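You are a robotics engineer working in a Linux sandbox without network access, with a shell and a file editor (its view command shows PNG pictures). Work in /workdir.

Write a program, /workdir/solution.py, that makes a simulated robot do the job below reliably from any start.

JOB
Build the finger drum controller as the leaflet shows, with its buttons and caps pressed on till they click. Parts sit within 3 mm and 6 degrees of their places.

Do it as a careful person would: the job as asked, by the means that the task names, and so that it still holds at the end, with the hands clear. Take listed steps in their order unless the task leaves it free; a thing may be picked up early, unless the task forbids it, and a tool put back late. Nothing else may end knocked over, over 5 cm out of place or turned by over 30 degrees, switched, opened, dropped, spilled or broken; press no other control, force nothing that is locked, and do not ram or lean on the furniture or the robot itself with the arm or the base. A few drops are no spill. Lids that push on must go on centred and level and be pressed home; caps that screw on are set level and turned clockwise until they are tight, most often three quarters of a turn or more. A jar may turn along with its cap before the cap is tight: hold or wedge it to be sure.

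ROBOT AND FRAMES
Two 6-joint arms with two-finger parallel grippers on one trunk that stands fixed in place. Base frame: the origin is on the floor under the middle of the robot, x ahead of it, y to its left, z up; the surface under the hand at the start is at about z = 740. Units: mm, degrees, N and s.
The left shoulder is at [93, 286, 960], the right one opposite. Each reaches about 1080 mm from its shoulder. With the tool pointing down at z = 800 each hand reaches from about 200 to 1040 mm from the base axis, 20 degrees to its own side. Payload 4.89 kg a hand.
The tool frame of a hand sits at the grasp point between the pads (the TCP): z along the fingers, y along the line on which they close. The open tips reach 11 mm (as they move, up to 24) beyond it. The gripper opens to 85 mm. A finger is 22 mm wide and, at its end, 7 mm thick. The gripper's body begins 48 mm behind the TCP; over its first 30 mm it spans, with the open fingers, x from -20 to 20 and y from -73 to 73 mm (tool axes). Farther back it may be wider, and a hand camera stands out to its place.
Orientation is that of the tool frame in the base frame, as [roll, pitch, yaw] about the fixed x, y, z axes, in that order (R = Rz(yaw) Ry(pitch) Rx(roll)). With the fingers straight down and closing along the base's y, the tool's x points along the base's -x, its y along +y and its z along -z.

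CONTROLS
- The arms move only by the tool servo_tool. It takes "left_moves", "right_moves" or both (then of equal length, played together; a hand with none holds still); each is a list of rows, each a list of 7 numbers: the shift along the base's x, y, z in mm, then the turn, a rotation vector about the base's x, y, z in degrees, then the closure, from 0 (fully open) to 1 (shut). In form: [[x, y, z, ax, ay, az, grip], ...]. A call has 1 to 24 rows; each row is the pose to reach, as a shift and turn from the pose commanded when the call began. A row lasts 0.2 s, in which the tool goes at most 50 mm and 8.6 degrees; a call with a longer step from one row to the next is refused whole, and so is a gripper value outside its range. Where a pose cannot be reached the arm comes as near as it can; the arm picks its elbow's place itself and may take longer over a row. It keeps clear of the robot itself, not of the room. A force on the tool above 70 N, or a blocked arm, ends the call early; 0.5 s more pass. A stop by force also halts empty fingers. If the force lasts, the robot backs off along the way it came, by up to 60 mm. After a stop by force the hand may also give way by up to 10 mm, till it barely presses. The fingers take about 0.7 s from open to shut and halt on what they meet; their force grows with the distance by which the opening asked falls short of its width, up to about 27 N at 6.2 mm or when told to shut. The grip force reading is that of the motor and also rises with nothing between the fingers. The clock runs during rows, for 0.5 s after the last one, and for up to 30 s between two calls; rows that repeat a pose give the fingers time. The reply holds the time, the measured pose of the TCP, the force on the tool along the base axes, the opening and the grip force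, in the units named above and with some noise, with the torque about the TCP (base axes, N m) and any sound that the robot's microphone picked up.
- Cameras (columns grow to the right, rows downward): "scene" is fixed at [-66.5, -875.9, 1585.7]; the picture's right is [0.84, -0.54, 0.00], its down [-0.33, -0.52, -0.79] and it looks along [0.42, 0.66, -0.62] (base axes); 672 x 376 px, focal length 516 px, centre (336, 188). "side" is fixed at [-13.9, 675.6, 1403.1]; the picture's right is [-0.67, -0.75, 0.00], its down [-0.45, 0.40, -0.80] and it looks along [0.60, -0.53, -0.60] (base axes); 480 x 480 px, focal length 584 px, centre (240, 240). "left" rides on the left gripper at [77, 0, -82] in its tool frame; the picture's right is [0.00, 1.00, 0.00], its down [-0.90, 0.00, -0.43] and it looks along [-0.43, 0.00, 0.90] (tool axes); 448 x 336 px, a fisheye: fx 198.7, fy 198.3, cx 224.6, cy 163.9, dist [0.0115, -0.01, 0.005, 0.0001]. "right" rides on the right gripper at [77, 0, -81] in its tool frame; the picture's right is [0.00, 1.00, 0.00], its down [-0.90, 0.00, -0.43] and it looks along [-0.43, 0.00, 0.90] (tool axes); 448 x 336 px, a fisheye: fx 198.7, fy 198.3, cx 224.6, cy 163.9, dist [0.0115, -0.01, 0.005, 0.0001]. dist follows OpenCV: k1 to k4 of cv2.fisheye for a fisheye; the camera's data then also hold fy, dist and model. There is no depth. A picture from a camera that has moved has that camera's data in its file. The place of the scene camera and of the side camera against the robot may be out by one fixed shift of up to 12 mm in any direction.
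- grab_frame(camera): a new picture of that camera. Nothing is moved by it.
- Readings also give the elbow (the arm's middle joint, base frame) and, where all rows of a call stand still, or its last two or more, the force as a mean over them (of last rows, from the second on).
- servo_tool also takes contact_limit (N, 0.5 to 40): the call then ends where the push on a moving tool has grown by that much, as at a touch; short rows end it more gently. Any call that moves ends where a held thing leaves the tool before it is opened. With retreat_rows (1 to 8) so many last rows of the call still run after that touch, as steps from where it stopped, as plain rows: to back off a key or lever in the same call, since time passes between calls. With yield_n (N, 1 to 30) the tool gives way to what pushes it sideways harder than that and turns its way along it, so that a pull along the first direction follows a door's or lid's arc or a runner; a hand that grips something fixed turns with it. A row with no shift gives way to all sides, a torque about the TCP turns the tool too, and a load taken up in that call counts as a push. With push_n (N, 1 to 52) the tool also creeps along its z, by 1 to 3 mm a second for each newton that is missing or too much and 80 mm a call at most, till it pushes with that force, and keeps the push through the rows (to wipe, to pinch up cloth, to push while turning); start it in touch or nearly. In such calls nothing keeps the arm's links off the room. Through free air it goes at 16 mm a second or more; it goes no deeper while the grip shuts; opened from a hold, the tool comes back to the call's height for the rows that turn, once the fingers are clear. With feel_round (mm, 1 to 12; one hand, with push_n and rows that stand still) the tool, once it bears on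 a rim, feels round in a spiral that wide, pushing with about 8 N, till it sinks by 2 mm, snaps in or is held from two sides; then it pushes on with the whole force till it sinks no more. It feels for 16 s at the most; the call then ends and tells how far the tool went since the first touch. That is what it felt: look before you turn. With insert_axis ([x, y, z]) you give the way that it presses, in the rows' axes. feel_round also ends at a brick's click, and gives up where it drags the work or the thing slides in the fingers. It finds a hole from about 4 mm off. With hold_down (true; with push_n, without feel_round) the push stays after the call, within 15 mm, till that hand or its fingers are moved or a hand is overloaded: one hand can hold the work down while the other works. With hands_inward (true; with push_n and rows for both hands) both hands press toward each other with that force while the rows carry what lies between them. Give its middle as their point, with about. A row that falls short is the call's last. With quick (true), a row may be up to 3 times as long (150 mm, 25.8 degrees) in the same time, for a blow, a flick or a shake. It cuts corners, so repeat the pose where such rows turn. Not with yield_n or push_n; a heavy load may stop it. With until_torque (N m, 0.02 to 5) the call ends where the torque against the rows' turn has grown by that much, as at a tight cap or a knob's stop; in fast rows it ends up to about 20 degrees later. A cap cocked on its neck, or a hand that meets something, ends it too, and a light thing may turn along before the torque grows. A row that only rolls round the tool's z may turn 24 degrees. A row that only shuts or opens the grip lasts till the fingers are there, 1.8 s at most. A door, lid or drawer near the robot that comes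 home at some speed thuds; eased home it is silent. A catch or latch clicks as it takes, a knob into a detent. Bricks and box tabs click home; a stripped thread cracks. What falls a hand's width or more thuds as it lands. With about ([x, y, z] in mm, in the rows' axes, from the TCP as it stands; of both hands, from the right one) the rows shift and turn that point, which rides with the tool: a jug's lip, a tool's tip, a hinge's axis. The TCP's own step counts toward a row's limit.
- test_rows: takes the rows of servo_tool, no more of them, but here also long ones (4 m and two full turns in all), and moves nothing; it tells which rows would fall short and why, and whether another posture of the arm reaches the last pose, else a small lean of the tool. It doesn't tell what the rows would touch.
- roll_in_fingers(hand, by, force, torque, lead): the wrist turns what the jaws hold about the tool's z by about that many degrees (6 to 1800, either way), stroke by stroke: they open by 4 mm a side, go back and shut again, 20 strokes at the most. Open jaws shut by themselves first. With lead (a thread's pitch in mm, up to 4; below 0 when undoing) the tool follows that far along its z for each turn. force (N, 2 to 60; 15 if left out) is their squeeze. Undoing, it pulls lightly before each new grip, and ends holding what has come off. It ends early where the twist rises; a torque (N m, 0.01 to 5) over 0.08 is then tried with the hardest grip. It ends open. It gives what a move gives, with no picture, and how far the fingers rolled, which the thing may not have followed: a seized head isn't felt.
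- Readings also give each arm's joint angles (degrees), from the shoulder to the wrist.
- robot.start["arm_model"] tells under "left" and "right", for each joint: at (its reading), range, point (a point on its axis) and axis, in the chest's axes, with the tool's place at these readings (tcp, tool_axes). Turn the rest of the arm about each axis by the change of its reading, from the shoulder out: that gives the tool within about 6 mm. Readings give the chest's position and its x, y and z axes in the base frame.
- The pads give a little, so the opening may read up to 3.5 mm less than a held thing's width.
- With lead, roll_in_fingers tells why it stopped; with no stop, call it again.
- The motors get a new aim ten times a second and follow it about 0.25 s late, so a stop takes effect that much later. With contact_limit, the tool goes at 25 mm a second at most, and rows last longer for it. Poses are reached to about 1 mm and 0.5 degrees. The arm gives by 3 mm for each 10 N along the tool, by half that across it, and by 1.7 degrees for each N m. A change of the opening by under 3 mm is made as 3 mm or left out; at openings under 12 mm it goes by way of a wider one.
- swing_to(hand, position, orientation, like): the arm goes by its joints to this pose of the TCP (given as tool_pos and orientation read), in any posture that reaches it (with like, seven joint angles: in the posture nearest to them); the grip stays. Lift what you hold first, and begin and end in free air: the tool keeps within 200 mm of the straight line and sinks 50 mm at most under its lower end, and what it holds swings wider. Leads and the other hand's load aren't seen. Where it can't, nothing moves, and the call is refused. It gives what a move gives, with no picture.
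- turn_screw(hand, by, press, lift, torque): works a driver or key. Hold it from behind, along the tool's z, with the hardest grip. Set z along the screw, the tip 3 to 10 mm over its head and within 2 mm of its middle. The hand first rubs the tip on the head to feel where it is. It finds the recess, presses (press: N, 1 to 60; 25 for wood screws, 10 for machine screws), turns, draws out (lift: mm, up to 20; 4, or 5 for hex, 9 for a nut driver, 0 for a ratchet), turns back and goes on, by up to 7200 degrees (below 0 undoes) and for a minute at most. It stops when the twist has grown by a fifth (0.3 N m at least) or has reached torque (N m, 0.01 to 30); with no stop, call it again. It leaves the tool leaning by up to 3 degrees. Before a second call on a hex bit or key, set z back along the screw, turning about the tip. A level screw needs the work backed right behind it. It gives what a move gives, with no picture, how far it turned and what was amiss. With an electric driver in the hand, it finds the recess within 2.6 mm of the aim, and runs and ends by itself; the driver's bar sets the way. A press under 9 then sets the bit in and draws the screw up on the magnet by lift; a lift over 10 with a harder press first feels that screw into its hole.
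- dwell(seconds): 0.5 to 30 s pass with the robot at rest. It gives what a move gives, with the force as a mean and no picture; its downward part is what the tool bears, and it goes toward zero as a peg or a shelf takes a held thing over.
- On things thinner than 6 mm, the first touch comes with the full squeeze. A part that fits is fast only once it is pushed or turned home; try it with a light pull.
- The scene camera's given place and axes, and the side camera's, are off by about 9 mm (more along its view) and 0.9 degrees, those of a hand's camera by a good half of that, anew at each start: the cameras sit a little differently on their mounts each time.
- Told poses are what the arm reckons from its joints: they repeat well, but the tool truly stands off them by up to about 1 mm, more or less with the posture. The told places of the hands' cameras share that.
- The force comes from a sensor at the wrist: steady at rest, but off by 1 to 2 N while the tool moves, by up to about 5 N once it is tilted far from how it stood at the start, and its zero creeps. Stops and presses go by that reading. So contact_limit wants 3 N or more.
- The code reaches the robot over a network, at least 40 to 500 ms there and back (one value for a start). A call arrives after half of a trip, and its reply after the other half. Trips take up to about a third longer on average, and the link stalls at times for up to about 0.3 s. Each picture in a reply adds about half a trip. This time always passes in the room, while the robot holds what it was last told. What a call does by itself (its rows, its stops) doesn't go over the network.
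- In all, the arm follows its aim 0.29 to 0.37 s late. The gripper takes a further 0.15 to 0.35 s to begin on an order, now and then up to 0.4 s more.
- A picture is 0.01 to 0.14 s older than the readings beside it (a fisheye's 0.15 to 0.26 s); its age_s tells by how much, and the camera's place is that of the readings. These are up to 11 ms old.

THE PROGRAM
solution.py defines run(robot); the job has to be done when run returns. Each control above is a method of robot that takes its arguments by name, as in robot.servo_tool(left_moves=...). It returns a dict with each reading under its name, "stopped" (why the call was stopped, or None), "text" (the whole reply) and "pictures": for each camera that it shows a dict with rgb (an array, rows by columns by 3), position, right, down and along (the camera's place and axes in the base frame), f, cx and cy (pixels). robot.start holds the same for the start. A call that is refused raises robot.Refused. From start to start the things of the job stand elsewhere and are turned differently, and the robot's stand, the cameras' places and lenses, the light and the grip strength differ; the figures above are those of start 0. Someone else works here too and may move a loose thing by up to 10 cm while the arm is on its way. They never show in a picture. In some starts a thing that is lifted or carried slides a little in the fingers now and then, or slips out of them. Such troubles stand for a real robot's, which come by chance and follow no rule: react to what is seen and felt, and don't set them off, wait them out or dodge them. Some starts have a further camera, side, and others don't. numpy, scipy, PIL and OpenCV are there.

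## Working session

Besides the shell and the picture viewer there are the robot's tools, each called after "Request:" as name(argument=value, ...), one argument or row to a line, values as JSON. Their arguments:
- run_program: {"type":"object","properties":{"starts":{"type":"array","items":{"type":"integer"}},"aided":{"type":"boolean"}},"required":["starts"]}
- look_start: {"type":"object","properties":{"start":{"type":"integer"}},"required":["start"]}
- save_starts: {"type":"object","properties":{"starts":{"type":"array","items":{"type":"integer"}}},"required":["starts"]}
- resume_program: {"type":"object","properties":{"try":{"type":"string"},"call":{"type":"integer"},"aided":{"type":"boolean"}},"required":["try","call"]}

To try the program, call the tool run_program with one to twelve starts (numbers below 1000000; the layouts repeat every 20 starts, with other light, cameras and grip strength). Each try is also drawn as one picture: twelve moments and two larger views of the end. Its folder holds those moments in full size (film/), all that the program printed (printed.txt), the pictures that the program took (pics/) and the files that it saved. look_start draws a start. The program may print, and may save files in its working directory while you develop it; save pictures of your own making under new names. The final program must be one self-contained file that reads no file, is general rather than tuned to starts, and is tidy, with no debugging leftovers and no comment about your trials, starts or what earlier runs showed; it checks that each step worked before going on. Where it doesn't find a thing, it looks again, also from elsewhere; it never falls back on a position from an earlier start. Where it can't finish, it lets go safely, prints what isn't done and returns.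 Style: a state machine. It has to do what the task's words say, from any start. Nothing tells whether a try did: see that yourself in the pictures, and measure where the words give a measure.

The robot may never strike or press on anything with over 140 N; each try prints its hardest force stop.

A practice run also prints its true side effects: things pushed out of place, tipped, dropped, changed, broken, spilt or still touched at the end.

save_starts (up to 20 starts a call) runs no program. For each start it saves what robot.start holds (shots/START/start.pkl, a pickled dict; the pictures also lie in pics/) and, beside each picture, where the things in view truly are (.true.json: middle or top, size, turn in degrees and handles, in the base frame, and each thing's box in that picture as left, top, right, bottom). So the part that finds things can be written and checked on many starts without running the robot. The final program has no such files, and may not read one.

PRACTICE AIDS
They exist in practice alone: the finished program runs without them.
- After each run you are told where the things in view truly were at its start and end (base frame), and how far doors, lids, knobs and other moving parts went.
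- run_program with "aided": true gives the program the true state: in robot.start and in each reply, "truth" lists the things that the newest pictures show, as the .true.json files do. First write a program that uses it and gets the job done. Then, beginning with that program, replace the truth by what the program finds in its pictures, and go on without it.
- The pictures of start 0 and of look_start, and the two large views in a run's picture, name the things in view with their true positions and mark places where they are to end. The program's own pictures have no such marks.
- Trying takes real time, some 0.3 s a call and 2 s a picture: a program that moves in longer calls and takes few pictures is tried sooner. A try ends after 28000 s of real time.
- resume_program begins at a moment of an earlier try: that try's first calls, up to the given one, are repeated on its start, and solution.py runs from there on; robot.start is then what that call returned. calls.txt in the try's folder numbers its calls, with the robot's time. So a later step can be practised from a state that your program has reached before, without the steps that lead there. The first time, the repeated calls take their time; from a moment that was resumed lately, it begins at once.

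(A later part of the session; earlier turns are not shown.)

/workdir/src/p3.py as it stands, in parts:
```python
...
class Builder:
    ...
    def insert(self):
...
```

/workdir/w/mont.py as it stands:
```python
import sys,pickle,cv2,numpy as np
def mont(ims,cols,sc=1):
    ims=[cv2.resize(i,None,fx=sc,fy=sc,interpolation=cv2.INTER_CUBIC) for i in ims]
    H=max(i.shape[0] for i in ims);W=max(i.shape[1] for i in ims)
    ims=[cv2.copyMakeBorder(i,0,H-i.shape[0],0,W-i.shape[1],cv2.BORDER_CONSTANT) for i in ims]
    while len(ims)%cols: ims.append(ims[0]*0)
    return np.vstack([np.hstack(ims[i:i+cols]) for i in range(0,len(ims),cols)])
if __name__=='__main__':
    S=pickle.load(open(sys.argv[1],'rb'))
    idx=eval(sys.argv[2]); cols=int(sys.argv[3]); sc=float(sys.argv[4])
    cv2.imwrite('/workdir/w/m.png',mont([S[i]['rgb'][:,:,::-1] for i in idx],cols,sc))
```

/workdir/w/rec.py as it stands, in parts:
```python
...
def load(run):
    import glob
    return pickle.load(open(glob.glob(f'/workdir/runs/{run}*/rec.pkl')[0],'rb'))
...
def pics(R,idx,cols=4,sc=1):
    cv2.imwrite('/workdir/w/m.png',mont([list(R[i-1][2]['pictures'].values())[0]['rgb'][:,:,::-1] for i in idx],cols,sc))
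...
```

```bash
cd /workdir && cat src/p3.py src/dev.py
```

```text
# ---------------------------------------------------------------- how to take a small part

# The tool's pose on the part, the width between the pads, the opening on the way there, and what speaks against it.
Grasp = namedtuple("Grasp", "pose width opening cost")


def pads_at(point, R, bite, width):
    """The tool's pose that has this point between the pads, that far behind their tips."""
    return Pose(point - R[:, 2] * (tip_reach(width) - bite), R)


def closing_lines(part):
    """The directions, as near to level as may be, along which the fingers can close on a part; with its width."""
    model, R = part.model, part.pose.R
    if model is FADER_CAP:
        lines = [(sign * R[:, axis], width) for axis, width in zip((1, 0), model.fit.widths) for sign in (1, -1)]
        return [(line, width) for line, width in lines if abs(line[2]) < 0.6]
    if abs(R[2, 2]) > 0.99:
        return [(rot(0, 0, yaw)[:, 1], model.fit.widths[0]) for yaw in range(0, 360, 15)]
    return [(sign * unit(np.cross(R[:, 2], UP)), model.fit.widths[0]) for sign in (1, -1)]


def grasps(arm, part, relief, leans, raises):
    """Grasps that the arm reaches with the hand clear of other things."""
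    for (line, width), lean, higher in product(closing_lines(part), leans, raises):
        R = down(heading(line) - 90)
        R = swing(R[:, 1], line) @ R @ rot(0, lean, 0)
        point = part.pose([0, 0, part.model.fit.grip + higher])
        if arm.slack(pads_at(point, R, 0, width).shifted(45 * UP)) < 0:
            continue
        for bite, gap in product((6, 4, 2, 0.5), (14, 8)):
            pose = pads_at(point, R, bite, width)
            if min(arm.clearance(pose, relief, width + extra) for extra in (0, gap)) > 1.2:
                yield Grasp(pose, width, width + gap, 3 * (6 - bite) + 2 * (14 - gap) + strain(arm, pose))
                break


def strain(arm, pose):
    """Speaks for poses well within reach, with the camera on the robot's side."""
    slack, yaw, _ = arm.posture(pose)
    return max(20 - slack, 0) + abs(yaw - heading(pose.p - arm.base) / 2) / 15


def tip_of(R):
    """The point of the shut fingertips that presses, from the TCP; and how much lower their lowest edge is."""
    side = -np.sign(R[2, 0]) * (abs(R[2, 0]) > 0.02)
    point = R @ [8 * side, 0, tip_reach(0)]
    return np.r_[point[:2], point[2] - 3 * abs(R[2, 0])]


# ---------------------------------------------------------------- the job

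class State(Enum):
    FIND_KIT = auto()
    CALIBRATE = auto()
    SURVEY = auto()
    NEXT_STEP = auto()
    TAKE_SHEET = auto()
    SEAT_SHEET = auto()
    CHECK_SHEET = auto()
    INSPECT = auto()
    TURN_OVER = auto()
    TAKE_PART = auto()
    INSERT = auto()
    PRESS = auto()
    CHECK_ALL = auto()
    RECOVER = auto()
    GIVE_UP = auto()
    FINISH = auto()
    END = auto()


class Builder:
    FAULTS_PER_STEP, TURNS_PER_STEP = 4, 6

    def __init__(self, robot):
        self.robot, self.bench = robot, Bench()
        self.left, self.right = Arm(robot, "left"), Arm(robot, "right")
        self.arm = self.right
        self.todo = list(STEPS)
        self.faults, self.turns = Counter(), Counter()
        self.calibrated, self.parked = set(), set()
        self.part = self.grasp = self.place = self.origin = None
        self.survey_due = True

    def run(self):
        state = State.FIND_KIT
        while state is not State.END:
            try:
                state = getattr(self, state.name.lower())()
            except (Fault, self.robot.Refused, np.linalg.LinAlgError) as fault:
                print(f"{state.name}: {fault}")
                self.faults[len(self.todo)] += 1
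                if state in (State.GIVE_UP, State.FINISH):
                    state = State.END
                else:
                    state = State.RECOVER if self.faults[len(self.todo)] < self.FAULTS_PER_STEP else State.GIVE_UP
        if self.todo:
            print("Not done:", ", ".join(step.model.name for step in self.todo))
        else:
            print("The controller is built.")

    # -------- shared by the states

    @property
    def step(self):
        return self.todo[0]

    @property
    def doubt(self):
        """How often the present step has gone wrong."""
        return self.faults[len(self.todo)]

    def park(self, arm):
        if arm not in self.parked:
            arm.travel(Pose(np.array([400, 1.2 * arm.base[1], 1000]), down(0)), self.bench.relief(), 85)
            self.parked.add(arm)

    def use(self, arm):
        self.park(self.left if arm is self.right else self.right)
        self.parked.discard(arm)
        self.arm = arm
        return arm

    def nearest_arms(self, point):
        return sorted((self.left, self.right), key=lambda arm: norm(point - arm.base) - 60 * (arm is self.arm))

    def look_round(self, target, distance, sides, lean=0):
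        relief = self.bench.relief()
        home = heading(target - self.arm.base) / 2
        return [self.arm.look(target, distance, relief, home + side, lean) for side in sides]

    def seek(self, arm, model, z):
        """Finds a large part roughly, looking from one place after another."""
        self.use(arm)
        known = self.bench.large.get(model)
        inward = -np.sign(arm.base[1])
        places = [(600, arm.base[1] + inward * y) for y in (200, 380, 20)] + [(450, arm.base[1] + inward * 250)]
        for x, y in ([np.minimum(known.p[:2] - [90, 0], [620, 2000])] if known else []) + places:
            arm.travel(Pose(np.array([x, y, 960.0]), down(0, 10)), self.bench.relief(), 85)
            view = arm.picture()
            match = locate(model, [view], level(x + 70, y, z), 270, range(0, 360, 6))
            log("seek", model.name, match.pose.p, match.pose.yaw, match.quality)
            if match.quality > 0.33:
                self.bench.large[model] = match.pose
                return
        raise Fault(f"the {model.name} is not in sight")

    def measure(self, model):
        """Takes the exact pose of a large part from two pictures of the working arm."""
        guess = self.bench.large[model]
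        views = self.look_round(guess.p, 200, (0,), -20) + self.look_round(guess.p, 200, (50,), -20)
        edges = model.edges + POST_EDGES * (model is CASE and not self.bench.inside)
        rough = locate(model, views, level(*guess.p, guess.yaw), 120, range(0, 360, 6))
        if model is CASE and self.bench.inside and abs(wrap(rough.pose.yaw - guess.yaw)) > 90:  # its pins are hidden
            rough = rough._replace(pose=rough.pose @ level(0, 0, 0, 180))
        spread = (5, 5, 1, 0.3, 0.3, 3) if model is CASE else (5, 5, 10, 5, 5, 3)
        start = Pose(np.r_[rough.pose.p[:2], guess.p[2]], rough.pose.R) if model is CASE else rough.pose
        pose, agreeing = fit_edges(edges, views, start, spread, (4, 3, 2, 2))
        log("measure", model.name, pose.p, pose.yaw, tilt_of(pose.R), rough.quality, agreeing)
        if agreeing < 0.5:
            self.seek(self.arm, model, guess.p[2])
            raise Fault(f"the {model.name} was not where it had been")
        self.bench.large[model] = pose
        return pose

    def close_on(self, model, grasp, part_pose):
        """Down onto a part, shut, and up with it."""
        arm = self.arm
        if arm.lower(grasp.pose.p[2], limit=5, rate=2) and arm.tool.p[2] > grasp.pose.p[2] + 2:
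            raise Fault(f"the fingers met something over the {model.name}")
        arm.grip(0)
        if not arm.holds(grasp.width):
            raise Fault(f"the fingers closed to {arm.opening} mm, not on the {model.name}")
        arm.load = Part(model, arm.tool.inverse() @ part_pose)
        self.grasp = grasp
        arm.rise(45)
        self.check_hold()

    def check_hold(self):
        if not self.arm.holds(self.grasp.width):
            raise Fault(f"the {self.arm.load.model.name} is no longer held as it was taken")

    def let_go(self, opening, rise=45):
        self.arm.grip(opening)
        self.arm.load = None
        self.arm.rise(rise)

    # -------- getting to know the table

    def find_kit(self):
        z = self.bench.board_z
        for arm, model, height in ((self.left, PANEL, SHEETS[PANEL].laid_out), (self.right, CASE, CASE_HEIGHT),
                                   (self.right, CIRCUIT, SHEETS[CIRCUIT].laid_out)):
            if model not in self.bench.large:
                self.seek(arm, model, z + height)
        return State.CALIBRATE

    def calibrate(self):
        """Each hand's camera is calibrated on a flat part; a light touch on that part gives its true height."""
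        for arm, model in ((self.right, CIRCUIT), (self.left, PANEL)):
            if arm in self.calibrated:
                continue
            self.use(arm)
            guess, relief = self.bench.large.pop(model), self.bench.relief()
            relief.add(guess(model.points) + 35 * UP)
            sides = ((0, -25, 0, 175), (0, 10, 0, 230), (90, -10, 0, 190), (0, -10, 20, 190), (-90, -10, 0, 190))
            views = [arm.look(guess.p, distance, relief, yaw, lean, roll) for yaw, lean, roll, distance in sides]
            offset, pose, agreeing = calibrate(model, views, guess, 10)
            log("calibrate", offset, pose.p, pose.yaw, agreeing)
            if agreeing < 0.7:
                raise Fault(f"the pictures of the {model.name} do not agree")
            spot = pose(SHEETS[model].bare) + tip_reach(0) * UP
            arm.travel(Pose(spot + 45 * UP, down(0)), relief, 0)
            arm.move(Pose(spot + 7 * UP, down(0)))
            if not arm.lower(spot[2] - 6):
                raise Fault(f"the {model.name} is not felt where it is seen")
            felt = level(*pose.p[:2], arm.tool.p[2] - tip_reach(0), pose.yaw)
            arm.rise(55)
            if abs(felt.p[2] - pose.p[2]) > 4:
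                raise Fault(f"the {model.name} is felt at another height than it is seen")
            arm.mount.offset, self.bench.large[model], agreeing = calibrate(model, views, felt, 0.05)
            log("calibrate", arm.mount.offset, felt.p, agreeing)
            self.calibrated.add(arm)
        self.bench.rails = self.bench.large[PANEL]
        self.bench.board_z = np.mean([self.bench.large[model].p[2] - SHEETS[model].laid_out for model in SHEETS])
        case = self.bench.large[CASE]
        self.bench.large[CASE] = level(*case.p[:2], self.bench.board_z + CASE_HEIGHT, case.yaw)
        return State.SURVEY

    def survey(self):
        """Looks over the whole table for the project board and the small parts."""
        bench = self.bench
        board = bench.board
        if board is None:
            ends = [bench.large[model].p for model in (PANEL, CIRCUIT)]
            board = level(*np.mean(ends, 0)[:2], bench.board_z, heading(ends[1] - ends[0]))
            board = board.shifted(board.R @ [0, -47, 0])
        rows = (-150,) if self.doubt < 2 else (-230, 30)
        views = []
        for arm in sorted((self.left, self.right), key=lambda arm: arm is not self.arm):
            self.use(arm)
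            for x, y in product((370, 220, 70), rows):
                target = board([-np.sign(arm.base[1]) * x, y + 30 * (self.doubt % 2), 0])
                views.append(arm.look(target, 260, bench.relief(), 0, -15))
        if bench.board is None:
            matcher = Matcher(BOARD, views, board.p, 70, 3)
            best = best_of(matcher.match(rot(0, 0, yaw) @ board.R, bench.board_z) for yaw in range(-9, 10, 3))
            best = matcher.polish(best, [(0, 0, 1.5, 0)])
            log("board", best.pose.p, best.pose.yaw, best.quality)
            if best.quality < 0.02:
                raise Fault("the project board's edges are not in sight")
            bench.board = best.pose
        bench.loose = []
        bench.scan(views, bench.board([0, -110, 0]), 560)
        wanted = Counter(step.model for step in self.todo if step.model not in SHEETS)
        if wanted - Counter(part.model for part in bench.loose) and PANEL in bench.inside:
            case = bench.large[CASE].p
            bench.scan(self.look_round(case, 200, (-40, 40), -10), case, 150, on_panel=True)
        log("survey", *[f"\n   {p.model.name} {p.pose.p.round()} {tilt_of(p.pose.R):.0f}" for p in bench.loose])
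        self.survey_due = False
        return State.NEXT_STEP

    def next_step(self):
        if len(self.calibrated) < 2:
            return State.FIND_KIT
        if self.survey_due:
            return State.SURVEY
        if not self.todo:
            return State.CHECK_ALL
        return State.TAKE_SHEET if self.step.model in SHEETS else State.INSPECT

    # -------- circuit board and top panel

    def sheet_home(self, model):
        case = self.bench.large[CASE]
        return case @ level(0, 0, SHEETS[model].home)

    def sheet_grasp(self, arm, model):
        """The best grasp on a flat part with which this arm also reaches its place in the case, or None."""
        sheet, pose, home = SHEETS[model], self.bench.large[model], self.sheet_home(model)
        options = []
        for yaw, lean in product((0, 180), (0, 10, -10, 20, -20)):
            hold = pads_at(np.array(sheet.grip, float) + UP * abs(lean) / 5, down(yaw, lean), 0, sheet.width)
            ends = [(pose @ hold).shifted(60 * UP), (home @ hold).shifted(60 * UP)]
            if min(arm.slack(end) for end in ends) > 0:
                cost = abs(lean) * 2 + sum(strain(arm, end) for end in ends)
                options.append(Grasp(hold, sheet.width, sheet.width + 16, cost))
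        return min(options, key=lambda grasp: grasp.cost, default=None)

    def take_sheet(self):
        model, bench = self.step.model, self.bench
        arms = [arm for arm in self.nearest_arms(bench.large[model].p) if self.sheet_grasp(arm, model)]
        if not arms:
            raise Fault(f"no arm reaches both the {model.name} and the case")
        arm = self.use(arms[0])
        self.measure(CASE)
        pose = self.measure(model)
        if self.seated(model, pose):
            return State.CHECK_SHEET
        grasp = self.sheet_grasp(arm, model)
        if grasp is None:
            raise Fault(f"the {model.name} is out of this arm's reach")
        arm.travel((pose @ grasp.pose).shifted(45 * UP), bench.relief(), grasp.opening)
        pose, agreeing = fit_edges(model.edges, [arm.picture()], pose, (5, 5, 0.5, 0.3, 0.3, 2), (4, 2, 2))
        log("before grasp", pose.p, pose.yaw, agreeing)
        if agreeing < 0.5:
            raise Fault(f"the {model.name} has been moved")
        arm.move((pose @ grasp.pose).shifted(20 * UP))
        self.close_on(model, grasp._replace(pose=pose @ grasp.pose), pose)
        self.origin = bench.large.pop(model)
        return State.SEAT_SHEET

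    def seated(self, model, pose):
        off = self.sheet_home(model).inverse() @ pose
        log("seated?", off.p, rotvec(off.R))
        return norm(off.p[:2]) < 2.5 and abs(off.p[2]) < 1.3 and tilt_of(off.R) < 0.8 and abs(off.yaw) < 2

    def sheet_in_hand(self):
        """Renews the held part's pose in the fingers from a picture, and gives its pose."""
< truncated lines 323-393 >
... if not near:
            self.survey_due = True
            raise Fault(f"the {model.name} is no longer where it was")
        part = self.part = min(near, key=lambda part: norm(part.pose.p - where))
        if not part.upright or model is FADER_CAP:
            views += self.look_round(part.pose.p, 165, (-135 * np.sign(self.arm.base[1]),), 5)
            part.pose = bench.recognise(model, views, part.pose.p).pose
        matcher = Matcher(model, views, part.pose.p, 7, 0.6)
        resting = matcher.polish(matcher.match(part.pose.R, part.pose.p[2]), [(0, 0, 6, 0)])
        askew = matcher.polish(resting, [(0, 0, 0, 3), (10, 0, 0, 0), (0, 10, 0, 0), (0, 0, 6, 0)], (1, 1, 0.4))
        change = askew.pose @ resting.pose.inverse()
        leaning = askew.score > 1.12 * resting.score and (
            tilt_of(change.R) > 12 or abs(askew.pose.p[2] - resting.pose.p[2]) > 3)
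        part.pose = askew.pose if leaning else resting.pose
        log("inspect", model.name, part.pose.p, tilt_of(part.pose.R), part.pose.yaw, resting.quality, askew.quality,
            tilt_of(change.R), leaning)
        return State.TAKE_PART if part.upright else State.TURN_OVER

    def take(self, grasp):
        """Takes the chosen part, after a last look from just above it."""
        arm, part = self.arm, self.part
        clear = part.pose(part.model.points)[:, 2].max() + 12 - grasp.pose(hand_points(grasp.opening))[:, 2].min()
        arm.travel(grasp.pose.shifted(clear * UP), self.bench.relief(), grasp.opening)
        match = Matcher(part.model, [arm.picture()], part.pose.p, 7, 0.5).match(part.pose.R, part.pose.p[2])
        shift = match.pose.p - part.pose.p
        log("take", grasp.width, grasp.opening, grasp.cost, shift, match.quality)
        if match.quality < LEAST_QUALITY or norm(shift) > 4:
            raise Fault(f"the {part.model.name} has been moved")
        grasp = grasp._replace(pose=grasp.pose.shifted(shift))
        arm.move(grasp.pose.shifted((clear - 6) * UP))
        self.close_on(part.model, grasp, match.pose)
        self.bench.loose.remove(part)

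    def take_part(self):
        part, relief = self.part, self.bench.relief(self.part)
        yaws = (0, 180) if part.model is FADER_CAP else range(0, 360, 15)
        sunk = part.model.fit.entry - part.model.fit.home - 7
        for arm in sorted((self.left, self.right), key=lambda arm: arm is not self.arm):
            options = []
            for lean in (0, 8, 16, 24):
                for grasp in sorted(grasps(arm, part, relief, [lean], (0, 3)), key=lambda grasp: grasp.cost)[:4]:
                    hold = part.pose.inverse() @ grasp.pose
                    for place in (self.part_home(self.step, yaw) for yaw in yaws):
                        tool = place @ hold
                        if (arm.slack(tool.shifted(35 * UP)) > 0
                                and arm.clearance(tool.shifted(sunk * UP), relief, grasp.width + 10) > 1):
                            off_line = abs(tool.R[:, 1] @ self.bench.large[PANEL].R[:, 1])
                            cost = grasp.cost + lean + 10 * off_line + strain(arm, tool.shifted(35 * UP))
                            options.append((cost, grasp, place))
            if options:
                _, grasp, place = min(options, key=lambda option: option[0])
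                self.place = wrap(place.yaw - self.bench.large[PANEL].yaw)
                self.use(arm)
                self.take(grasp)
                return State.INSERT
        return State.TURN_OVER

    def free_spots(self, relief):
        """Places on the project board with room round them; those in front of the case come first."""
        spots = self.bench.board(box(range(-340, 341, 20), range(-115, 101, 20), [0]))
        ring = np.vstack([drum(0, 0, radius, 0) for radius in range(0, 49, 8)])
        spots = spots[relief.at(spots[:, None] + ring).max(1) < self.bench.board_z + 1]
        return spots[np.argsort(norm(spots - self.bench.large[CASE].p + [150, 0, 0], axis=1))][::3]

    def set_down_pose(self, arm, model, hold, opening, lean, relief):
        """The tool's pose for setting a part down on a free spot with the hand at this lean, or None."""
        options = []
        for yaw in range(-165, 180, 30):
            R = down(yaw, lean)
            part = Pose(np.zeros(3), R) @ hold
            lowest = part(model.points)[:, 2].min()
            top = part.R[:, 2]
            lying = abs(top[2]) < 0.7
            for rank, spot in enumerate(self.spots):
                pose = Pose(spot - np.r_[part.p[:2], lowest], R)
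                again = pads_at(spot + 60 * UP, down(heading(-top), 25), 0, 0)
                if (min(arm.slack(pose), arm.slack(pose.shifted(70 * UP))) > 5 and (not lying or arm.slack(again) > 20)
                        and arm.clearance(pose, relief, opening) > 1.2
                        and arm.clearance(pose.shifted(UP), relief, opening + 16) > 1.2):
                    options.append((rank / 4 + strain(arm, pose) + lying * strain(arm, again), pose))
                    break
        return min(options, key=lambda option: option[0], default=(0, None))[1]

    def set_down(self, pose):
        arm = self.arm
        arm.travel(pose.shifted(45 * UP), self.bench.relief())
        self.check_hold()
        arm.move(pose.shifted(14 * UP))
        arm.lower(pose.p[2] - 1.5, rate=1.2)
        self.part = Part(arm.load.model, arm.tool @ arm.load.pose)
        self.let_go(self.grasp.width + 12, 60)
        self.bench.loose.append(self.part)

    def turn_over(self):
        """Sets a part down elsewhere, turned towards upright by as much as one grasp allows."""
        self.turns[len(self.todo)] += 1
        if self.turns[len(self.todo)] > self.TURNS_PER_STEP:
            return State.GIVE_UP
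        part, relief = self.part, self.bench.relief(self.part)
        self.spots = self.free_spots(relief)
        options = []
        for arm in (self.left, self.right):
            for grasp in grasps(arm, part, relief, (28, 20, 10, 0, -15), (0, 2.5, 5)):
                hold = grasp.pose.inverse() @ part.pose
                now = np.degrees(np.arcsin(-grasp.pose.R[2, 0]))
                upright = np.degrees(np.arctan2(-hold.R[0, 2], -hold.R[2, 2]))
                flat = upright - 90 * np.sign(upright)
                if -68 < upright < 30:
                    rank, lean = 0, upright
                elif tilt_of(part.pose.R) > 135 and -68 < flat < 0:
                    rank, lean = 1, flat
                else:
                    rank, lean = 2, now
                higher = (part.pose.inverse()(grasp.pose([0, 0, 20])))[2]
                options.append((100 * rank + grasp.cost + abs(lean) / 3 + 25 * (arm is not self.arm), arm, grasp, hold, lean))
        for _, arm, grasp, hold, lean in sorted(options, key=lambda option: option[0]):
            level_hand = Pose(np.zeros(3), down(0, lean))
            if level_hand(hand_points(grasp.width))[:, 2].min() < (level_hand @ hold)(part.model.points)[:, 2].min() + 1.3:
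                continue
            pose = self.set_down_pose(arm, part.model, hold, grasp.width, lean, relief)
            if pose:
                log("turn over", arm.side, lean, pose.p, heading(-pose.R[:, 0]))
                self.use(arm)
                self.take(grasp)
                self.set_down(pose)
                return State.NEXT_STEP
        self.part = None
        self.survey_due = True
        raise Fault(f"no way to take the {part.model.name}")

    def align(self):
        """From one picture, renews the panel's pose and that of the part in the fingers."""
        arm, load, bench = self.arm, self.arm.load, self.bench
        self.check_hold()
        view = arm.picture()
        empty = [step.place for step in self.todo if step.place in BUTTON_HOLES]
        edges = PANEL.edges[:1] + [("grey", 8, True, round_edge(x, y, 11.5, 0, 20, -1)) for x, y in empty]
        panel, agreeing = fit_edges(edges, [view], bench.large[PANEL], (3, 3, 0.5, 0.15, 0.15, 0.7), (4, 2, 2))
        expected = arm.tool @ load.pose
        matcher = Matcher(load.model, [view], expected.p, 8, 0.5)
        match = matcher.match(expected.R, expected.p[2])
        shift = arm.tool.R.T @ (match.pose.p - expected.p)
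        log("align panel", panel.p - bench.large[PANEL].p, wrap(panel.yaw - bench.large[PANEL].yaw), agreeing,
            "part", shift, match.quality)
        if agreeing < 0.35:
            raise Fault("the top panel is not where it was")
        if match.quality < 0.2 or abs(shift[0]) > 2.5:
            raise Fault(f"the {load.model.name} has slipped in the fingers")
        bench.large[PANEL] = panel
        load.pose = Pose(load.pose.p * [1, 0, 1] + [shift[0], 0, 0], load.pose.R)

    def insert(self):
        arm, fit = self.arm, self.step.model.fit
        entry = fit.entry - fit.home

        def tool_at(height):
            return self.part_home(self.step, self.place).shifted(height * UP) @ arm.load.pose.inverse()

        relief = self.bench.relief()
        arm.travel(tool_at(max(entry + 10, 22 + fit.top - fit.home + 8 * (entry > 12))), relief)
        for _ in range(3):
            arm.move(tool_at(entry + 8))
            self.align()
            deepest = next((height for height in np.arange(-1, entry - 6, 0.5)
                            if arm.clearance(tool_at(height), relief, self.grasp.width + 10) > 1.2), entry - 6)
            arm.move(tool_at(entry + 3.5))
            arm.lower(tool_at(deepest).p[2])
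            height = arm.tool.p[2] - tool_at(0).p[2]
            log("lowered", height, deepest, entry)
            if height > entry - 5:
                arm.feel_in(4, 10)
                height = arm.tool.p[2] - tool_at(0).p[2]
                log("felt", height, arm.tool.p - tool_at(0).p)
            self.check_hold()
            if height < entry - 5:
                self.part = Part(arm.load.model, self.part_home(self.step, self.place))
                self.let_go(self.grasp.width + 8, fit.top + 14)
                return State.PRESS
            arm.rise(8)
        raise Fault(f"the {self.step.model.name} does not go onto its place")

    def press(self):
        arm, part = self.arm, self.part
        top = part.pose([0, 0, part.model.fit.top])
        home = Pose(top - tip_of(arm.aim.R), arm.aim.R)
        arm.grip(0)
        arm.move(home.shifted(9 * UP))
        for force in (12, 22, 30):
            arm.lower(home.p[2] - 14, limit=force)
            proud = arm.tool.p[2] - home.p[2]
            log("pressed", force, proud, arm.clicks)
            arm.move(home.shifted(max(proud + 4, 5) * UP))
            if abs(proud) < (1.5 if arm.clicks else 0.6) or abs(proud) > 5:
                break
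        arm.rise(25)
        clicked, arm.clicks = arm.clicks, 0
        if abs(proud) > (1.5 if clicked else 0.9):
            self.survey_due = True
            raise Fault(f"the {part.model.name} stands {proud:.1f} mm off its height")
        self.bench.mounted.append(part)
        self.todo.pop(0)
        return State.NEXT_STEP

    # -------- the end, and trouble

    def check_all(self):
        case = self.bench.large[CASE].p
        self.use(self.nearest_arms(case)[0])
        views = self.look_round(case, 210, (-40, 40), -10)
        for part in self.bench.mounted:
            match = Matcher(part.model, views, part.pose.p, 6, 0.7).match(part.pose.R, part.pose.p[2])
            log("check", part.model.name, match.pose.p - part.pose.p, match.quality)
        return State.FINISH

    def recover(self):
        """Frees the hand without dropping anything, and goes on from what is seen."""
        arm = self.arm
        arm.grip(85 * (1 - arm.closure))
        if arm.load and arm.opening > 5:
            self.put_back()
        else:
            if arm.load:
                self.bench.large.setdefault(arm.load.model, self.origin) if arm.load.model in SHEETS else None
                self.survey_due = True
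            elif arm.closure == 1 and arm.opening > 5:
                arm.grip(min(arm.opening + 10, 85))
            arm.load = None
            arm.rise(max(860 - arm.aim.p[2], 2))
        return State.NEXT_STEP

    def put_back(self):
        arm, model = self.arm, self.arm.load.model
        arm.rise(max(850 - arm.aim.p[2], 2))
        self.grasp = self.grasp._replace(width=arm.opening)
        relief = self.bench.relief()
        if model in SHEETS:
            pose = self.origin @ arm.load.pose.inverse()
            arm.travel(pose.shifted(45 * UP), relief)
            arm.lower(pose.p[2] - 2, rate=2)
            self.let_go(arm.opening + 16)
            self.bench.large[model] = self.origin
            return
        self.spots = self.free_spots(relief)
        lean = np.degrees(np.arcsin(-arm.aim.R[2, 0]))
        pose = self.set_down_pose(arm, model, arm.load.pose, arm.opening, lean, relief)
        if pose is None:
            raise Fault(f"no room to set the {model.name} down")
        self.set_down(pose)

    def give_up(self):
        if self.arm.load:
            try:
                self.put_back()
            except (Fault, self.robot.Refused):
                self.arm.lower(self.arm.aim.p[2] - 130, rate=2)
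                self.let_go(self.arm.opening + 12, 90)
        return State.FINISH

    def finish(self):
        for arm in (self.arm, self.left, self.right):
            self.park(arm)
        return State.END


def run(robot):
    Builder(robot).run()


# ---- development only
import pickle, time
np.set_printoptions(suppress=True, linewidth=200, precision=2)
_REC = []
def log(*a):
    print(" ", *[("%.2f" % x if isinstance(x, (float, np.floating)) else x) for x in a], file=_LOG, flush=True)
class _Rec:
    def __init__(s, r): s.r = r; s.start = r.start; s.Refused = r.Refused; s.n = 0
    def __getattr__(s, name):
        def f(**kw):
            s.n += 1
            r = getattr(s.r, name)(**kw); _REC.append((name, kw, r))
            ex = [l[:160] for l in r['text'].split('\n') if not l.startswith(('left_', 'right_', 'chest', 't:', 'stops so', 'left joints', 'right joints')) and name != 'grab_frame']
            if ex:
                h = 'left' if 'left_moves' in kw else 'right'
                log('   #%d' % s.n, r[h + '_tool_pos'], r[h + '_wrist_force'], r[h + '_opening'], *['TOUCH' if 'changed by as much' in l else l for l in ex])
            return r
        return f
def run(robot):
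    global _LOG
    _LOG = open('log.txt', 'w')
    rec = _Rec(robot); b = Builder(rec); t0 = time.process_time()
    for st in State:
        def wrapf(f, nm):
            def g():
                log('== %s #%d cpu %.0f' % (nm, rec.n, time.process_time() - t0))
                try: return f()
                except Exception as e: log('!!!!', repr(e)); raise
            return g
        if st is not State.END: setattr(b, st.name.lower(), wrapf(getattr(b, st.name.lower()), st.name))
    try: b.run()
    finally: pickle.dump((robot.start, _REC), open('rec.pkl', 'wb'))
```

```bash
cd /workdir && sed -n 315,400p src/p3.py; cat w/rec.py; ls runs; cat runs/014_start23/log.txt | head -120
```

```text
    def seated(self, model, pose):
        off = self.sheet_home(model).inverse() @ pose
        log("seated?", off.p, rotvec(off.R))
        return norm(off.p[:2]) < 2.5 and abs(off.p[2]) < 1.3 and tilt_of(off.R) < 0.8 and abs(off.yaw) < 2

    def sheet_in_hand(self):
        """Renews the held part's pose in the fingers from a picture, and gives its pose."""
        arm, load = self.arm, self.arm.load
        self.check_hold()
        view, expected = arm.picture(), arm.tool @ load.pose
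        pose, agreeing = fit_edges(load.model.edges, [view], expected, reaches=(4, 2, 2))
        if agreeing < 0.75:
            pivot = arm.tool([0, 0, tip_reach(0) - 6])
            turns = [rot(*arm.tool.R[:, 1] * angle) for angle in (0, -5, 5, -12, 12)]
            guesses = [Pose(pivot + R @ (expected.p - pivot) - UP * sunk, R @ expected.R) for R in turns for sunk in (0, 5)]
            pose, agreeing = max((fit_edges(load.model.edges, [view], guess, reaches=(12, 6, 3, 2, 2))
                                  for guess in guesses), key=lambda fit: fit[1])
        log("in hand", pose.p - expected.p, rotvec(pose.R @ expected.R.T), agreeing)
        if agreeing < 0.45:
            raise Fault(f"the {load.model.name} is not seen in the hand")
        load.pose = arm.tool.inverse() @ pose
        return pose

    def seat_sheet(self):
        arm, model = self.arm, self.step.model
        home = self.sheet_home(model)

        def tool_at(height):
            return home.shifted(height * UP) @ arm.load.pose.inverse()

        above = 14 - SHEETS[model].home + 12 * (model is PANEL)
        self.sheet_in_hand()
        arm.travel(tool_at(above), self.bench.relief())
        for _ in range(4):
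            self.sheet_in_hand()
            arm.move(tool_at(above - 6))
            if model is CIRCUIT and not arm.lower(tool_at(10).p[2], rate=2):
                self.sheet_in_hand()
                arm.move(tool_at(8))
            arm.lower(tool_at(-2).p[2])
            if not self.seated(model, self.sheet_in_hand()):
                arm.feel_in(2, 8)
            if self.seated(model, self.sheet_in_hand()):
                self.let_go(self.grasp.opening)
                self.bench.large[model] = home
                return State.CHECK_SHEET
            arm.rise(tool_at(above).p[2] - arm.aim.p[2])
        raise Fault(f"the {model.name} does not go in")

    def check_sheet(self):
        model = self.step.model
        if not self.seated(model, self.measure(model)):
            raise Fault(f"the {model.name} does not lie flat in its place")
        self.todo.pop(0)
        return State.NEXT_STEP

    # -------- buttons and caps

    def part_home(self, step, yaw=0):
        return self.bench.large[PANEL] @ level(*step.place, step.model.fit.home, yaw)

    def inspect(self):
        """Picks a part for this step, takes a close look at it and decides what to do with it."""
        bench, model = self.bench, self.step.model
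        slot = self.part_home(self.step).p
        parts = [part for part in bench.loose if part.model is model]
        if not parts:
            self.survey_due = True
            raise Fault(f"no {model.name} is in sight")
        chosen = self.part if self.part in parts else min(
            parts, key=lambda part: 3 * tilt_of(part.pose.R) + norm(part.pose.p - slot))
        where = chosen.pose.p
        self.use(self.nearest_arms((where + slot) / 2 + (where - slot) / 4)[0])
        on_panel = bool(bench.covers(CASE, where, 0))
        views = self.look_round(where, 165, (45, -45), 5)
        bench.scan(views, where, 60, on_panel)
        near = [part for part in bench.loose if part.model is model and norm(part.pose.p - where) < 35]
        if not near:
            self.survey_due = True
            raise Fault(f"the {model.name} is no longer where it was")
        part = self.part = min(near, key=lambda part: norm(part.pose.p - where))
        if not part.upright or model is FADER_CAP:
            views += self.look_round(part.pose.p, 165, (-135 * np.sign(self.arm.base[1]),), 5)
            part.pose = bench.recognise(model, views, part.pose.p).pose
        matcher = Matcher(model, views, part.pose.p, 7, 0.6)
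import sys,pickle
sys.path.insert(0,'/workdir'); sys.path.insert(0,'/workdir/w')
from solution import *
from mont import mont
def load(run):
    import glob
    return pickle.load(open(glob.glob(f'/workdir/runs/{run}*/rec.pkl')[0],'rb'))
def show(R,a,b,name=None):
    for i in range(a,b+1):
        n,kw,r=R[i-1]
        if n=='grab_frame':
            print(i,'pic',kw['camera'],[(t['name'][:9],t['centre'],t['yaw'],t['tilt']) for t in r.get('truth',[]) if name and any(w in t['name'] for w in name.split(','))])
        else:
            h='left' if 'left_moves' in kw else 'right'; rows=kw[h+'_moves']
            print(i,h[0],len(rows),np.round(rows[-1],1),*[f'{k[:4]}={v}' for k,v in kw.items() if 'moves' not in k],'->',r[h+'_tool_pos'],r[h+'_orientation'],'F',r[h+'_wrist_force'],r[h+'_opening'],'STOP' if r['stopped'] else '')
def pics(R,idx,cols=4,sc=1):
    cv2.imwrite('/workdir/w/m.png',mont([list(R[i-1][2]['pictures'].values())[0]['rgb'][:,:,::-1] for i in idx],cols,sc))
if __name__=='__main__':
    st,R=load(sys.argv[1]); a,b=int(sys.argv[2]),int(sys.argv[3]); show(R,a,b,sys.argv[4] if len(sys.argv)>4 else None)
    idx=[i for i in range(a,b+1) if R[i-1][0]=='grab_frame']
    if idx: pics(R,idx[:12],min(4,len(idx)))
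002_start7
003_start0
004_start0
005_start0
006_start0
007_start0
008_start3
009_start0
010_start0
011_start113
011_start138
011_start155
011_start179
011_start21
011_start47
011_start69
011_start90
012_start47
013_start3
014_start23
  == FIND_KIT #0 cpu 0
  seek top panel [637.71 390.09 757.  ] -90.00 0.76
  seek case [918.65  30.97 785.  ] 64.80 0.01
  seek case [634.34 123.66 778.  ] -91.20 0.72
  seek circuit board [ 639.13 -138.9   745.7 ] -90.00 0.72
  == CALIBRATE #10 cpu 17
  calibrate [ 2.02 -1.32  0.2  -0.98 -0.02 -0.41] [ 641.96 -137.21  749.29] -89.99 0.95
     #23 [616.2, -137.1, 774.1] [-0.6, -0.7, 0.3] 0.00 TOUCH
  calibrate [ 2.07 -1.24 -0.28 -0.99 -0.02 -0.37] [ 641.96 -137.21  749.8 ] 0.95
  calibrate [ 1.11  0.57 -6.5  -0.38 -0.56 -0.3 ] [637.67 389.97 759.11] -90.12 1.00
     #38 [612.0, 342.4, 784.0] [0.2, 0.3, 0.2] 0.00 TOUCH
  calibrate [ 1.15  0.7  -7.04 -0.38 -0.56 -0.29] [637.67 389.97 759.7 ] 1.00
  == SURVEY #39 cpu 28
  board [591.51 123.88 748.39] -89.91 0.06
  survey 
   red button [365. 240. 753.] 0 
   red button [488. 343. 762.] 0 
   yellow button [379. 448. 753.] 0 
   blue button [300. 274. 753.] 0 
   blue button [367. 305. 753.] 0 
   yellow button [390. 171. 753.] 0 
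   fader cap [ 384. -241.  746.] 0 
   encoder cap [380. -84. 748.] 0 
   encoder cap [509. -11. 757.] 0 
   encoder cap [482.  68. 757.] 0 
   encoder cap [ 497. -193.  757.] 0
  == NEXT_STEP #52 cpu 66
  == TAKE_SHEET #52 cpu 66
  measure case [637.04 124.73 781.93] -89.99 0.27 0.64 0.78
  measure circuit board [ 641.87 -137.19  749.81] -90.00 0.11 0.69 0.97
  seated? [261.93   4.63  -9.75] [-0.37 -0.08 -0.01]
  before grasp [ 641.64 -137.44  749.94] -90.00 1.00
  == SEAT_SHEET #66 cpu 76
  in hand [-1.2   0.67  0.08] [ 0.07 -0.14 -0.15] 0.96
  in hand [-0.46 -0.93  0.92] [-0.23 -0.5   0.12] 0.92
  in hand [-0.18  0.26  0.32] [ 0.17  0.18 -0.02] 0.82
     #74 [660.6, 120.3, 786.8] [-0.5, 0.0, -0.3] 14.00 TOUCH
  in hand [-0.06  0.05 -0.4 ] [-0.12 -0.12 -0.05] 0.83
  seated? [ 0.27 -0.28  1.63] [ 0.02 -0.08  0.  ]
     #76 [661.6, 120.3, 784.2] [-5.7, 1.8, 4.0] 14.00 the right tool went since the first touch: [1.2, 0.1, -2.1]
  in hand [0.59 0.23 2.6 ] [ 0.77 -0.29  0.35] 0.84
  seated? [0.02 1.18 1.75] [-0.1   0.08 -0.35]
  in hand [-0.3  -0.57 -0.98] [-0.12 -0.17 -0.17] 0.92
  in hand [0.28 0.26 0.56] [ 0.02  0.16 -0.02] 0.86
     #84 [661.1, 121.1, 784.5] [-0.7, -0.2, 0.2] 14.00 TOUCH
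  in hand [-0.11  0.06  0.12] [-0.    0.04 -0.1 ] 0.83
  seated? [-0.38  0.57  1.7 ] [-0.02 -0.02 -0.24]
     #86 [661.9, 121.5, 784.4] [-0.9, 0.1, 0.7] 14.00 the right tool went since the first touch: [0.8, 0.4, -0.1] stopped in row 8 (right hand): it sank and bears again, or is held from two sides; the commanded pose is now the measured one
  in hand [-0.16 -0.27 -0.3 ] [-0.02 -0.04 -0.2 ] 0.82
  seated? [-0.47  1.19  1.31] [ 0.02  0.06 -0.24]
  in hand [0.22 0.22 0.05] [-0.31 -0.13  0.02] 0.92
  in hand [-0.15  0.24  0.43] [ 0.12  0.32 -0.01] 0.88
     #94 [661.1, 120.7, 784.5] [-0.7, -0.6, -0.1] 14.00 TOUCH
  in hand [ 0.37 -0.37 -0.41] [ 0.   -0.07  0.01] 0.82
  seated? [0.31 0.86 1.45] [-0.   -0.03  0.08]
     #96 [660.8, 120.2, 784.5] [-0.7, 1.4, 5.0] 14.00 the right tool went since the first touch: [-0.3, -0.5, 0.0]
  in hand [-0.16 -0.19  0.32] [0.23 0.19 0.45] 0.88
  seated? [0.69 0.55 1.67] [ 0.01 -0.1  -0.56]
  in hand [-0.19  0.03  0.16] [ 0.07 -0.32 -0.11] 0.95
  in hand [-0.36 -0.07  0.15] [-0.09  0.41 -0.05] 0.87
     #104 [660.8, 120.6, 789.7] [0.0, -0.9, -1.5] 14.00 TOUCH
  in hand [ 0.17  0.15 -0.11] [-0.25  0.19 -0.08] 0.88
  seated? [0.1  0.22 7.07] [-0.17  0.23 -0.41]
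     #106 [660.7, 120.8, 784.4] [-5.2, -1.1, 5.9] 14.40 the right tool went since the first touch: [-0.6, -0.1, -0.1]
  in hand [ 0.17  0.33 -0.36] [-0.05 -0.37 -0.83] 0.84
  seated? [0.19 0.1  1.46] [-0.   -0.12 -0.04]
  !!!! Fault('the circuit board does not go in')
  == RECOVER #108 cpu 77
     #112 [666.6, -140.7, 774.8] [-0.4, -0.3, 0.6] 14.00 TOUCH
  == NEXT_STEP #114 cpu 77
  == TAKE_SHEET #114 cpu 77
  measure case [637.56 124.27 781.88] -89.93 0.45 0.67 0.81
  measure circuit board [ 643.4  -137.22  749.6 ] -88.98 0.25 0.68 0.97
  seated? [261.45   5.27 -10.38] [-0.67 -0.01  0.95]
  before grasp [ 643.05 -137.09  749.86] -89.01 1.00
  == SEAT_SHEET #128 cpu 88
  in hand [-0.7   0.46  0.29] [ 0.09 -0.15 -0.11] 0.96
  in hand [-0.61 -0.65  0.91] [-0.1  -0.39  0.23] 0.92
  in hand [-0.16  0.4   0.4 ] [ 0.12  0.26 -0.14] 0.84
     #136 [661.1, 120.9, 785.8] [-0.7, -0.5, -0.6] 14.00 TOUCH
  in hand [-0.21 -0.19 -0.38] [-0.04 -0.15  0.09] 0.85
  seated? [ 0.02 -0.37  1.41] [-0.19 -0.03 -0.02]
     #138 [660.6, 121.2, 784.4] [-3.1, -5.1, 3.2] 14.40 the right tool went since the first touch: [-0.5, 0.2, -1.4]
  in hand [0.39 0.35 1.42] [ 0.24 -0.21 -0.76] 0.86
  seated? [-0.13 -0.62  1.5 ] [-0.18  0.12  0.32]
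  in hand [ 0.09 -0.4  -0.17] [-0.33  0.01  0.39] 0.93
  in hand [-0.15 -0.14  0.59] [0.19 0.09 0.14] 0.83
     #146 [660.8, 121.1, 784.5] [-0.4, -0.3, -0.5] 14.00 TOUCH
  in hand [-0.17  0.05 -0.26] [-0.06 -0.01  0.09] 0.85
  seated? [ 0.09 -0.57  1.72] [-0.18  0.02  0.14]
     #148 [659.6, 120.3, 784.4] [0.7, 0.7, 0.0] 14.00 the right tool went since the first touch: [-1.2, -0.9, 0.0] stopped in row 8 (right hand): it sank and bears again, or is held from two sides; the commanded pose is now the measured one
  in hand [ 0.25 -0.39  0.03] [-0.58  0.48  0.36] 0.85
  seated? [ 0.86 -1.3   1.49] [-0.16  0.04  0.1 ]
  in hand [-0.15  0.21 -0.16] [-0.17 -0.36 -0.04] 0.91
  in hand [ 0.19 -0.42  0.48] [ 0.25  0.26 -0.03] 0.87
     #156 [660.3, 120.9, 787.3] [-1.0, -0.4, -2.0] 14.00 TOUCH
  in hand [0.01 0.32 0.03] [ 0.43  0.3  -0.16] 0.87
  seated? [ 0.07 -0.44  4.67] [-0.16  0.74 -0.13]
     #158 [660.8, 121.2, 784.4] [-1.3, -1.0, 4.8] 14.00 the right tool went since the first touch: [0.1, -0.3, -0.1]
  in hand [-0.09 -0.13 -0.44] [-0.03 -0.27  0.63] 0.83
  seated? [-0.27 -0.16  1.46] [-0.29  0.12 -0.5 ]
  in hand [-0.05  0.44 -0.1 ] [-0.15 -0.57 -0.29] 0.90
  in hand [-0.07  0.07 -0.06] [ 0.07  0.51 -0.19] 0.85
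     #166 [660.8, 120.8, 784.6] [-0.4, -0.7, 0.2] 14.00 TOUCH
  in hand [-0.05 -0.02  0.1 ] [ 0.25 -0.26  0.03] 0.83
  seated? [-0.07 -0.44  1.67] [-0.17  0.09 -0.44]
     #168 [659.5, 119.1, 784.5] [-3.4, 1.5, 7.8] 14.40 the right tool went since the first touch: [-1.4, -1.7, 0.0]
  in hand [ 0.12 -0.19  0.13] [0.48 0.07 0.62] 0.83
  seated? [ 1.42 -1.45  1.6 ] [-0.06  0.06 -1.32]
  !!!! Fault('the circuit board does not go in')
  == RECOVER #170 cpu 90
     #174 [666.9, -139.6, 775.1] [-0.7, -0.2, -1.6] 14.00 TOUCH
  == NEXT_STEP #176 cpu 90
  == TAKE_SHEET #176 cpu 90
  measure case [636.81 122.78 781.76] -90.99 0.38 0.66 0.79
  measure circuit board [ 643.82 -136.53  749.67] -89.33 0.17 0.68 0.97
  seated? [259.17  11.28  -9.62] [-0.55 -0.07  1.67]
  before grasp [ 643.54 -136.63  749.79] -89.34 1.00
  == SEAT_SHEET #190 cpu 100
  in hand [-0.84  0.41  0.47] [-0.03 -0.28 -0.07] 0.96
```

```bash
cd /workdir && python3 w/rec.py 014 60 88 "circuit,case" | cut -c1-260
```

```text
60 pic right [('controlle', [638.0, 125.0, 766.0], -90.0, 0), ('green cir', [643.0, -137.0, 766.0], -90.0, 0)]
61 r 7 [ 10.5 -26.3 -24.   19.6  -4.7  26.8   0.6] -> [664.3, -140.8, 821.3] [-179.9, 0.0, -90.0] F [-0.4, -0.2, 0.1] 30.4 
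62 pic right [('controlle', [638.0, 125.0, 766.0], -90.0, 0), ('green cir', [643.0, -137.0, 766.0], -90.0, 0)]
63 r 3 [ -0.3  -0.3 -24.9  -0.1   0.   -0.    0.6] -> [663.8, -141.5, 796.2] [179.9, -0.1, -90.0] F [0.1, -0.7, 0.0] 30.4 
64 r 11 [  0.    0.  -20.    0.    0.    0.    0.6] cont=5 -> [663.5, -141.5, 776.2] [179.9, -0.1, -90.0] F [0.3, -0.2, 0.1] 30.4 
65 r 1 [0. 0. 0. 0. 0. 0. 1.] -> [663.4, -141.5, 776.5] [-180.0, 0.0, -90.1] F [-0.5, -0.4, 1.2] 14.0 
66 r 4 [ 0.  0. 45.  0. -0. -0.  1.] -> [663.6, -141.5, 821.6] [-180.0, -0.1, -90.0] F [0.2, 0.0, -1.4] 14.0 
67 pic right [('controlle', [638.0, 125.0, 766.0], -90.0, 0), ('green cir', [642.0, -137.0, 811.0], -90.0, 0)]
68 r 11 [ -3.7 261.4   1.3   0.2  -0.3   0.1   1. ] -> [659.8, 120.0, 822.3] [-179.9, 0.2, -90.0] F [-0.1, -0.5, -1.1] 14.0 
69 pic right [('controlle', [638.0, 125.0, 766.0], -90.0, 0), ('green cir', [638.0, 124.0, 812.0], -90.0, 0)]
70 r 3 [ 0.7  0.8 -7.1  0.2  0.5 -0.1  1. ] -> [660.6, 120.8, 815.5] [179.6, 0.4, -90.0] F [-0.1, -0.5, -0.9] 14.0 
71 r 11 [  0.    0.  -20.3   0.    0.    0.    1. ] cont=4 -> [660.9, 121.0, 794.9] [179.6, 0.4, -90.0] F [-0.3, -0.4, -1.2] 14.0 
72 pic right [('controlle', [638.0, 125.0, 766.0], -90.0, 0), ('green cir', [639.0, 125.0, 785.0], -90.0, 1)]
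73 r 3 [ 0.1 -0.2 -2.2 -0.2 -0.2  0.   1. ] -> [660.5, 120.2, 792.5] [179.6, 0.3, -90.0] F [-0.4, -0.2, -1.0] 14.0 
74 r 10 [  0.   0. -10.   0.   0.   0.   1.] cont=4 -> [660.6, 120.3, 786.8] [179.8, 0.2, -90.0] F [-0.5, 0.0, -0.3] 14.0 STOP
75 pic right [('controlle', [638.0, 125.0, 766.0], -90.0, 0), ('green cir', [638.0, 125.0, 776.0], -90.0, 0)]
76 r 8 [0. 0. 0. 0. 0. 0. 1.] push=8 feel=2 inse=[0, 0, -1] -> [661.6, 120.3, 784.2] [179.4, -0.4, -90.7] F [-5.7, 1.8, 4.0] 14.0 
77 pic right [('controlle', [639.0, 125.0, 766.0], -90.0, 0), ('green cir', [640.0, 124.0, 776.0], -90.0, 0)]
78 r 4 [ 0.   0.  35.9  0.  -0.  -0.   1. ] -> [663.5, 119.4, 818.8] [179.2, -0.8, -90.3] F [-0.4, -0.1, -1.5] 14.0 
79 pic right [('controlle', [639.0, 125.0, 766.0], -90.0, 0), ('green cir', [641.0, 123.0, 810.0], -90.0, 0)]
80 r 3 [-2.7  1.7 -5.1  0.4 -0.1  0.1  1. ] -> [660.3, 120.6, 813.9] [179.4, -0.4, -90.3] F [-0.8, -0.1, -0.8] 14.0 
81 r 11 [  0.    0.  -20.3   0.    0.    0.    1. ] cont=4 -> [660.6, 121.0, 793.4] [179.4, -0.4, -90.3] F [-0.5, -0.2, -1.3] 14.0 
82 pic right [('controlle', [639.0, 125.0, 766.0], -90.0, 0), ('green cir', [639.0, 125.0, 785.0], -90.0, 0)]
83 r 3 [-0.2 -0.1 -2.5 -0.  -0.1  0.   1. ] -> [660.8, 121.1, 791.0] [179.4, -0.4, -90.3] F [-0.6, -0.4, -1.0] 14.0 
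84 r 10 [  0.   0. -10.   0.   0.   0.   1.] cont=4 -> [661.1, 121.1, 784.5] [179.5, -0.4, -90.3] F [-0.7, -0.2, 0.2] 14.0 STOP
85 pic right [('controlle', [639.0, 125.0, 766.0], -90.0, 0), ('green cir', [639.0, 125.0, 776.0], -90.0, 0)]
86 r 8 [0. 0. 0. 0. 0. 0. 1.] push=8 feel=2 inse=[0, 0, -1] -> [661.9, 121.5, 784.4] [179.5, -0.3, -90.1] F [-0.9, 0.1, 0.7] 14.0 STOP
87 pic right [('controlle', [639.0, 125.0, 766.0], -90.0, 0), ('green cir', [640.0, 125.0, 776.0], -90.0, 0)]
88 r 4 [ 0.   0.  35.1 -0.   0.   0.   1. ] -> [661.6, 121.3, 819.2] [179.5, -0.3, -90.0] F [-0.4, -0.3, -1.2] 14.0 
```

```bash
cd /workdir && python3 - <<'E'
import sys; sys.path.insert(0,'w')
from rec import *
st,R=load('014')
pics(R,[67,69,72,75],2,2)
E
```

```text
(no output)
```

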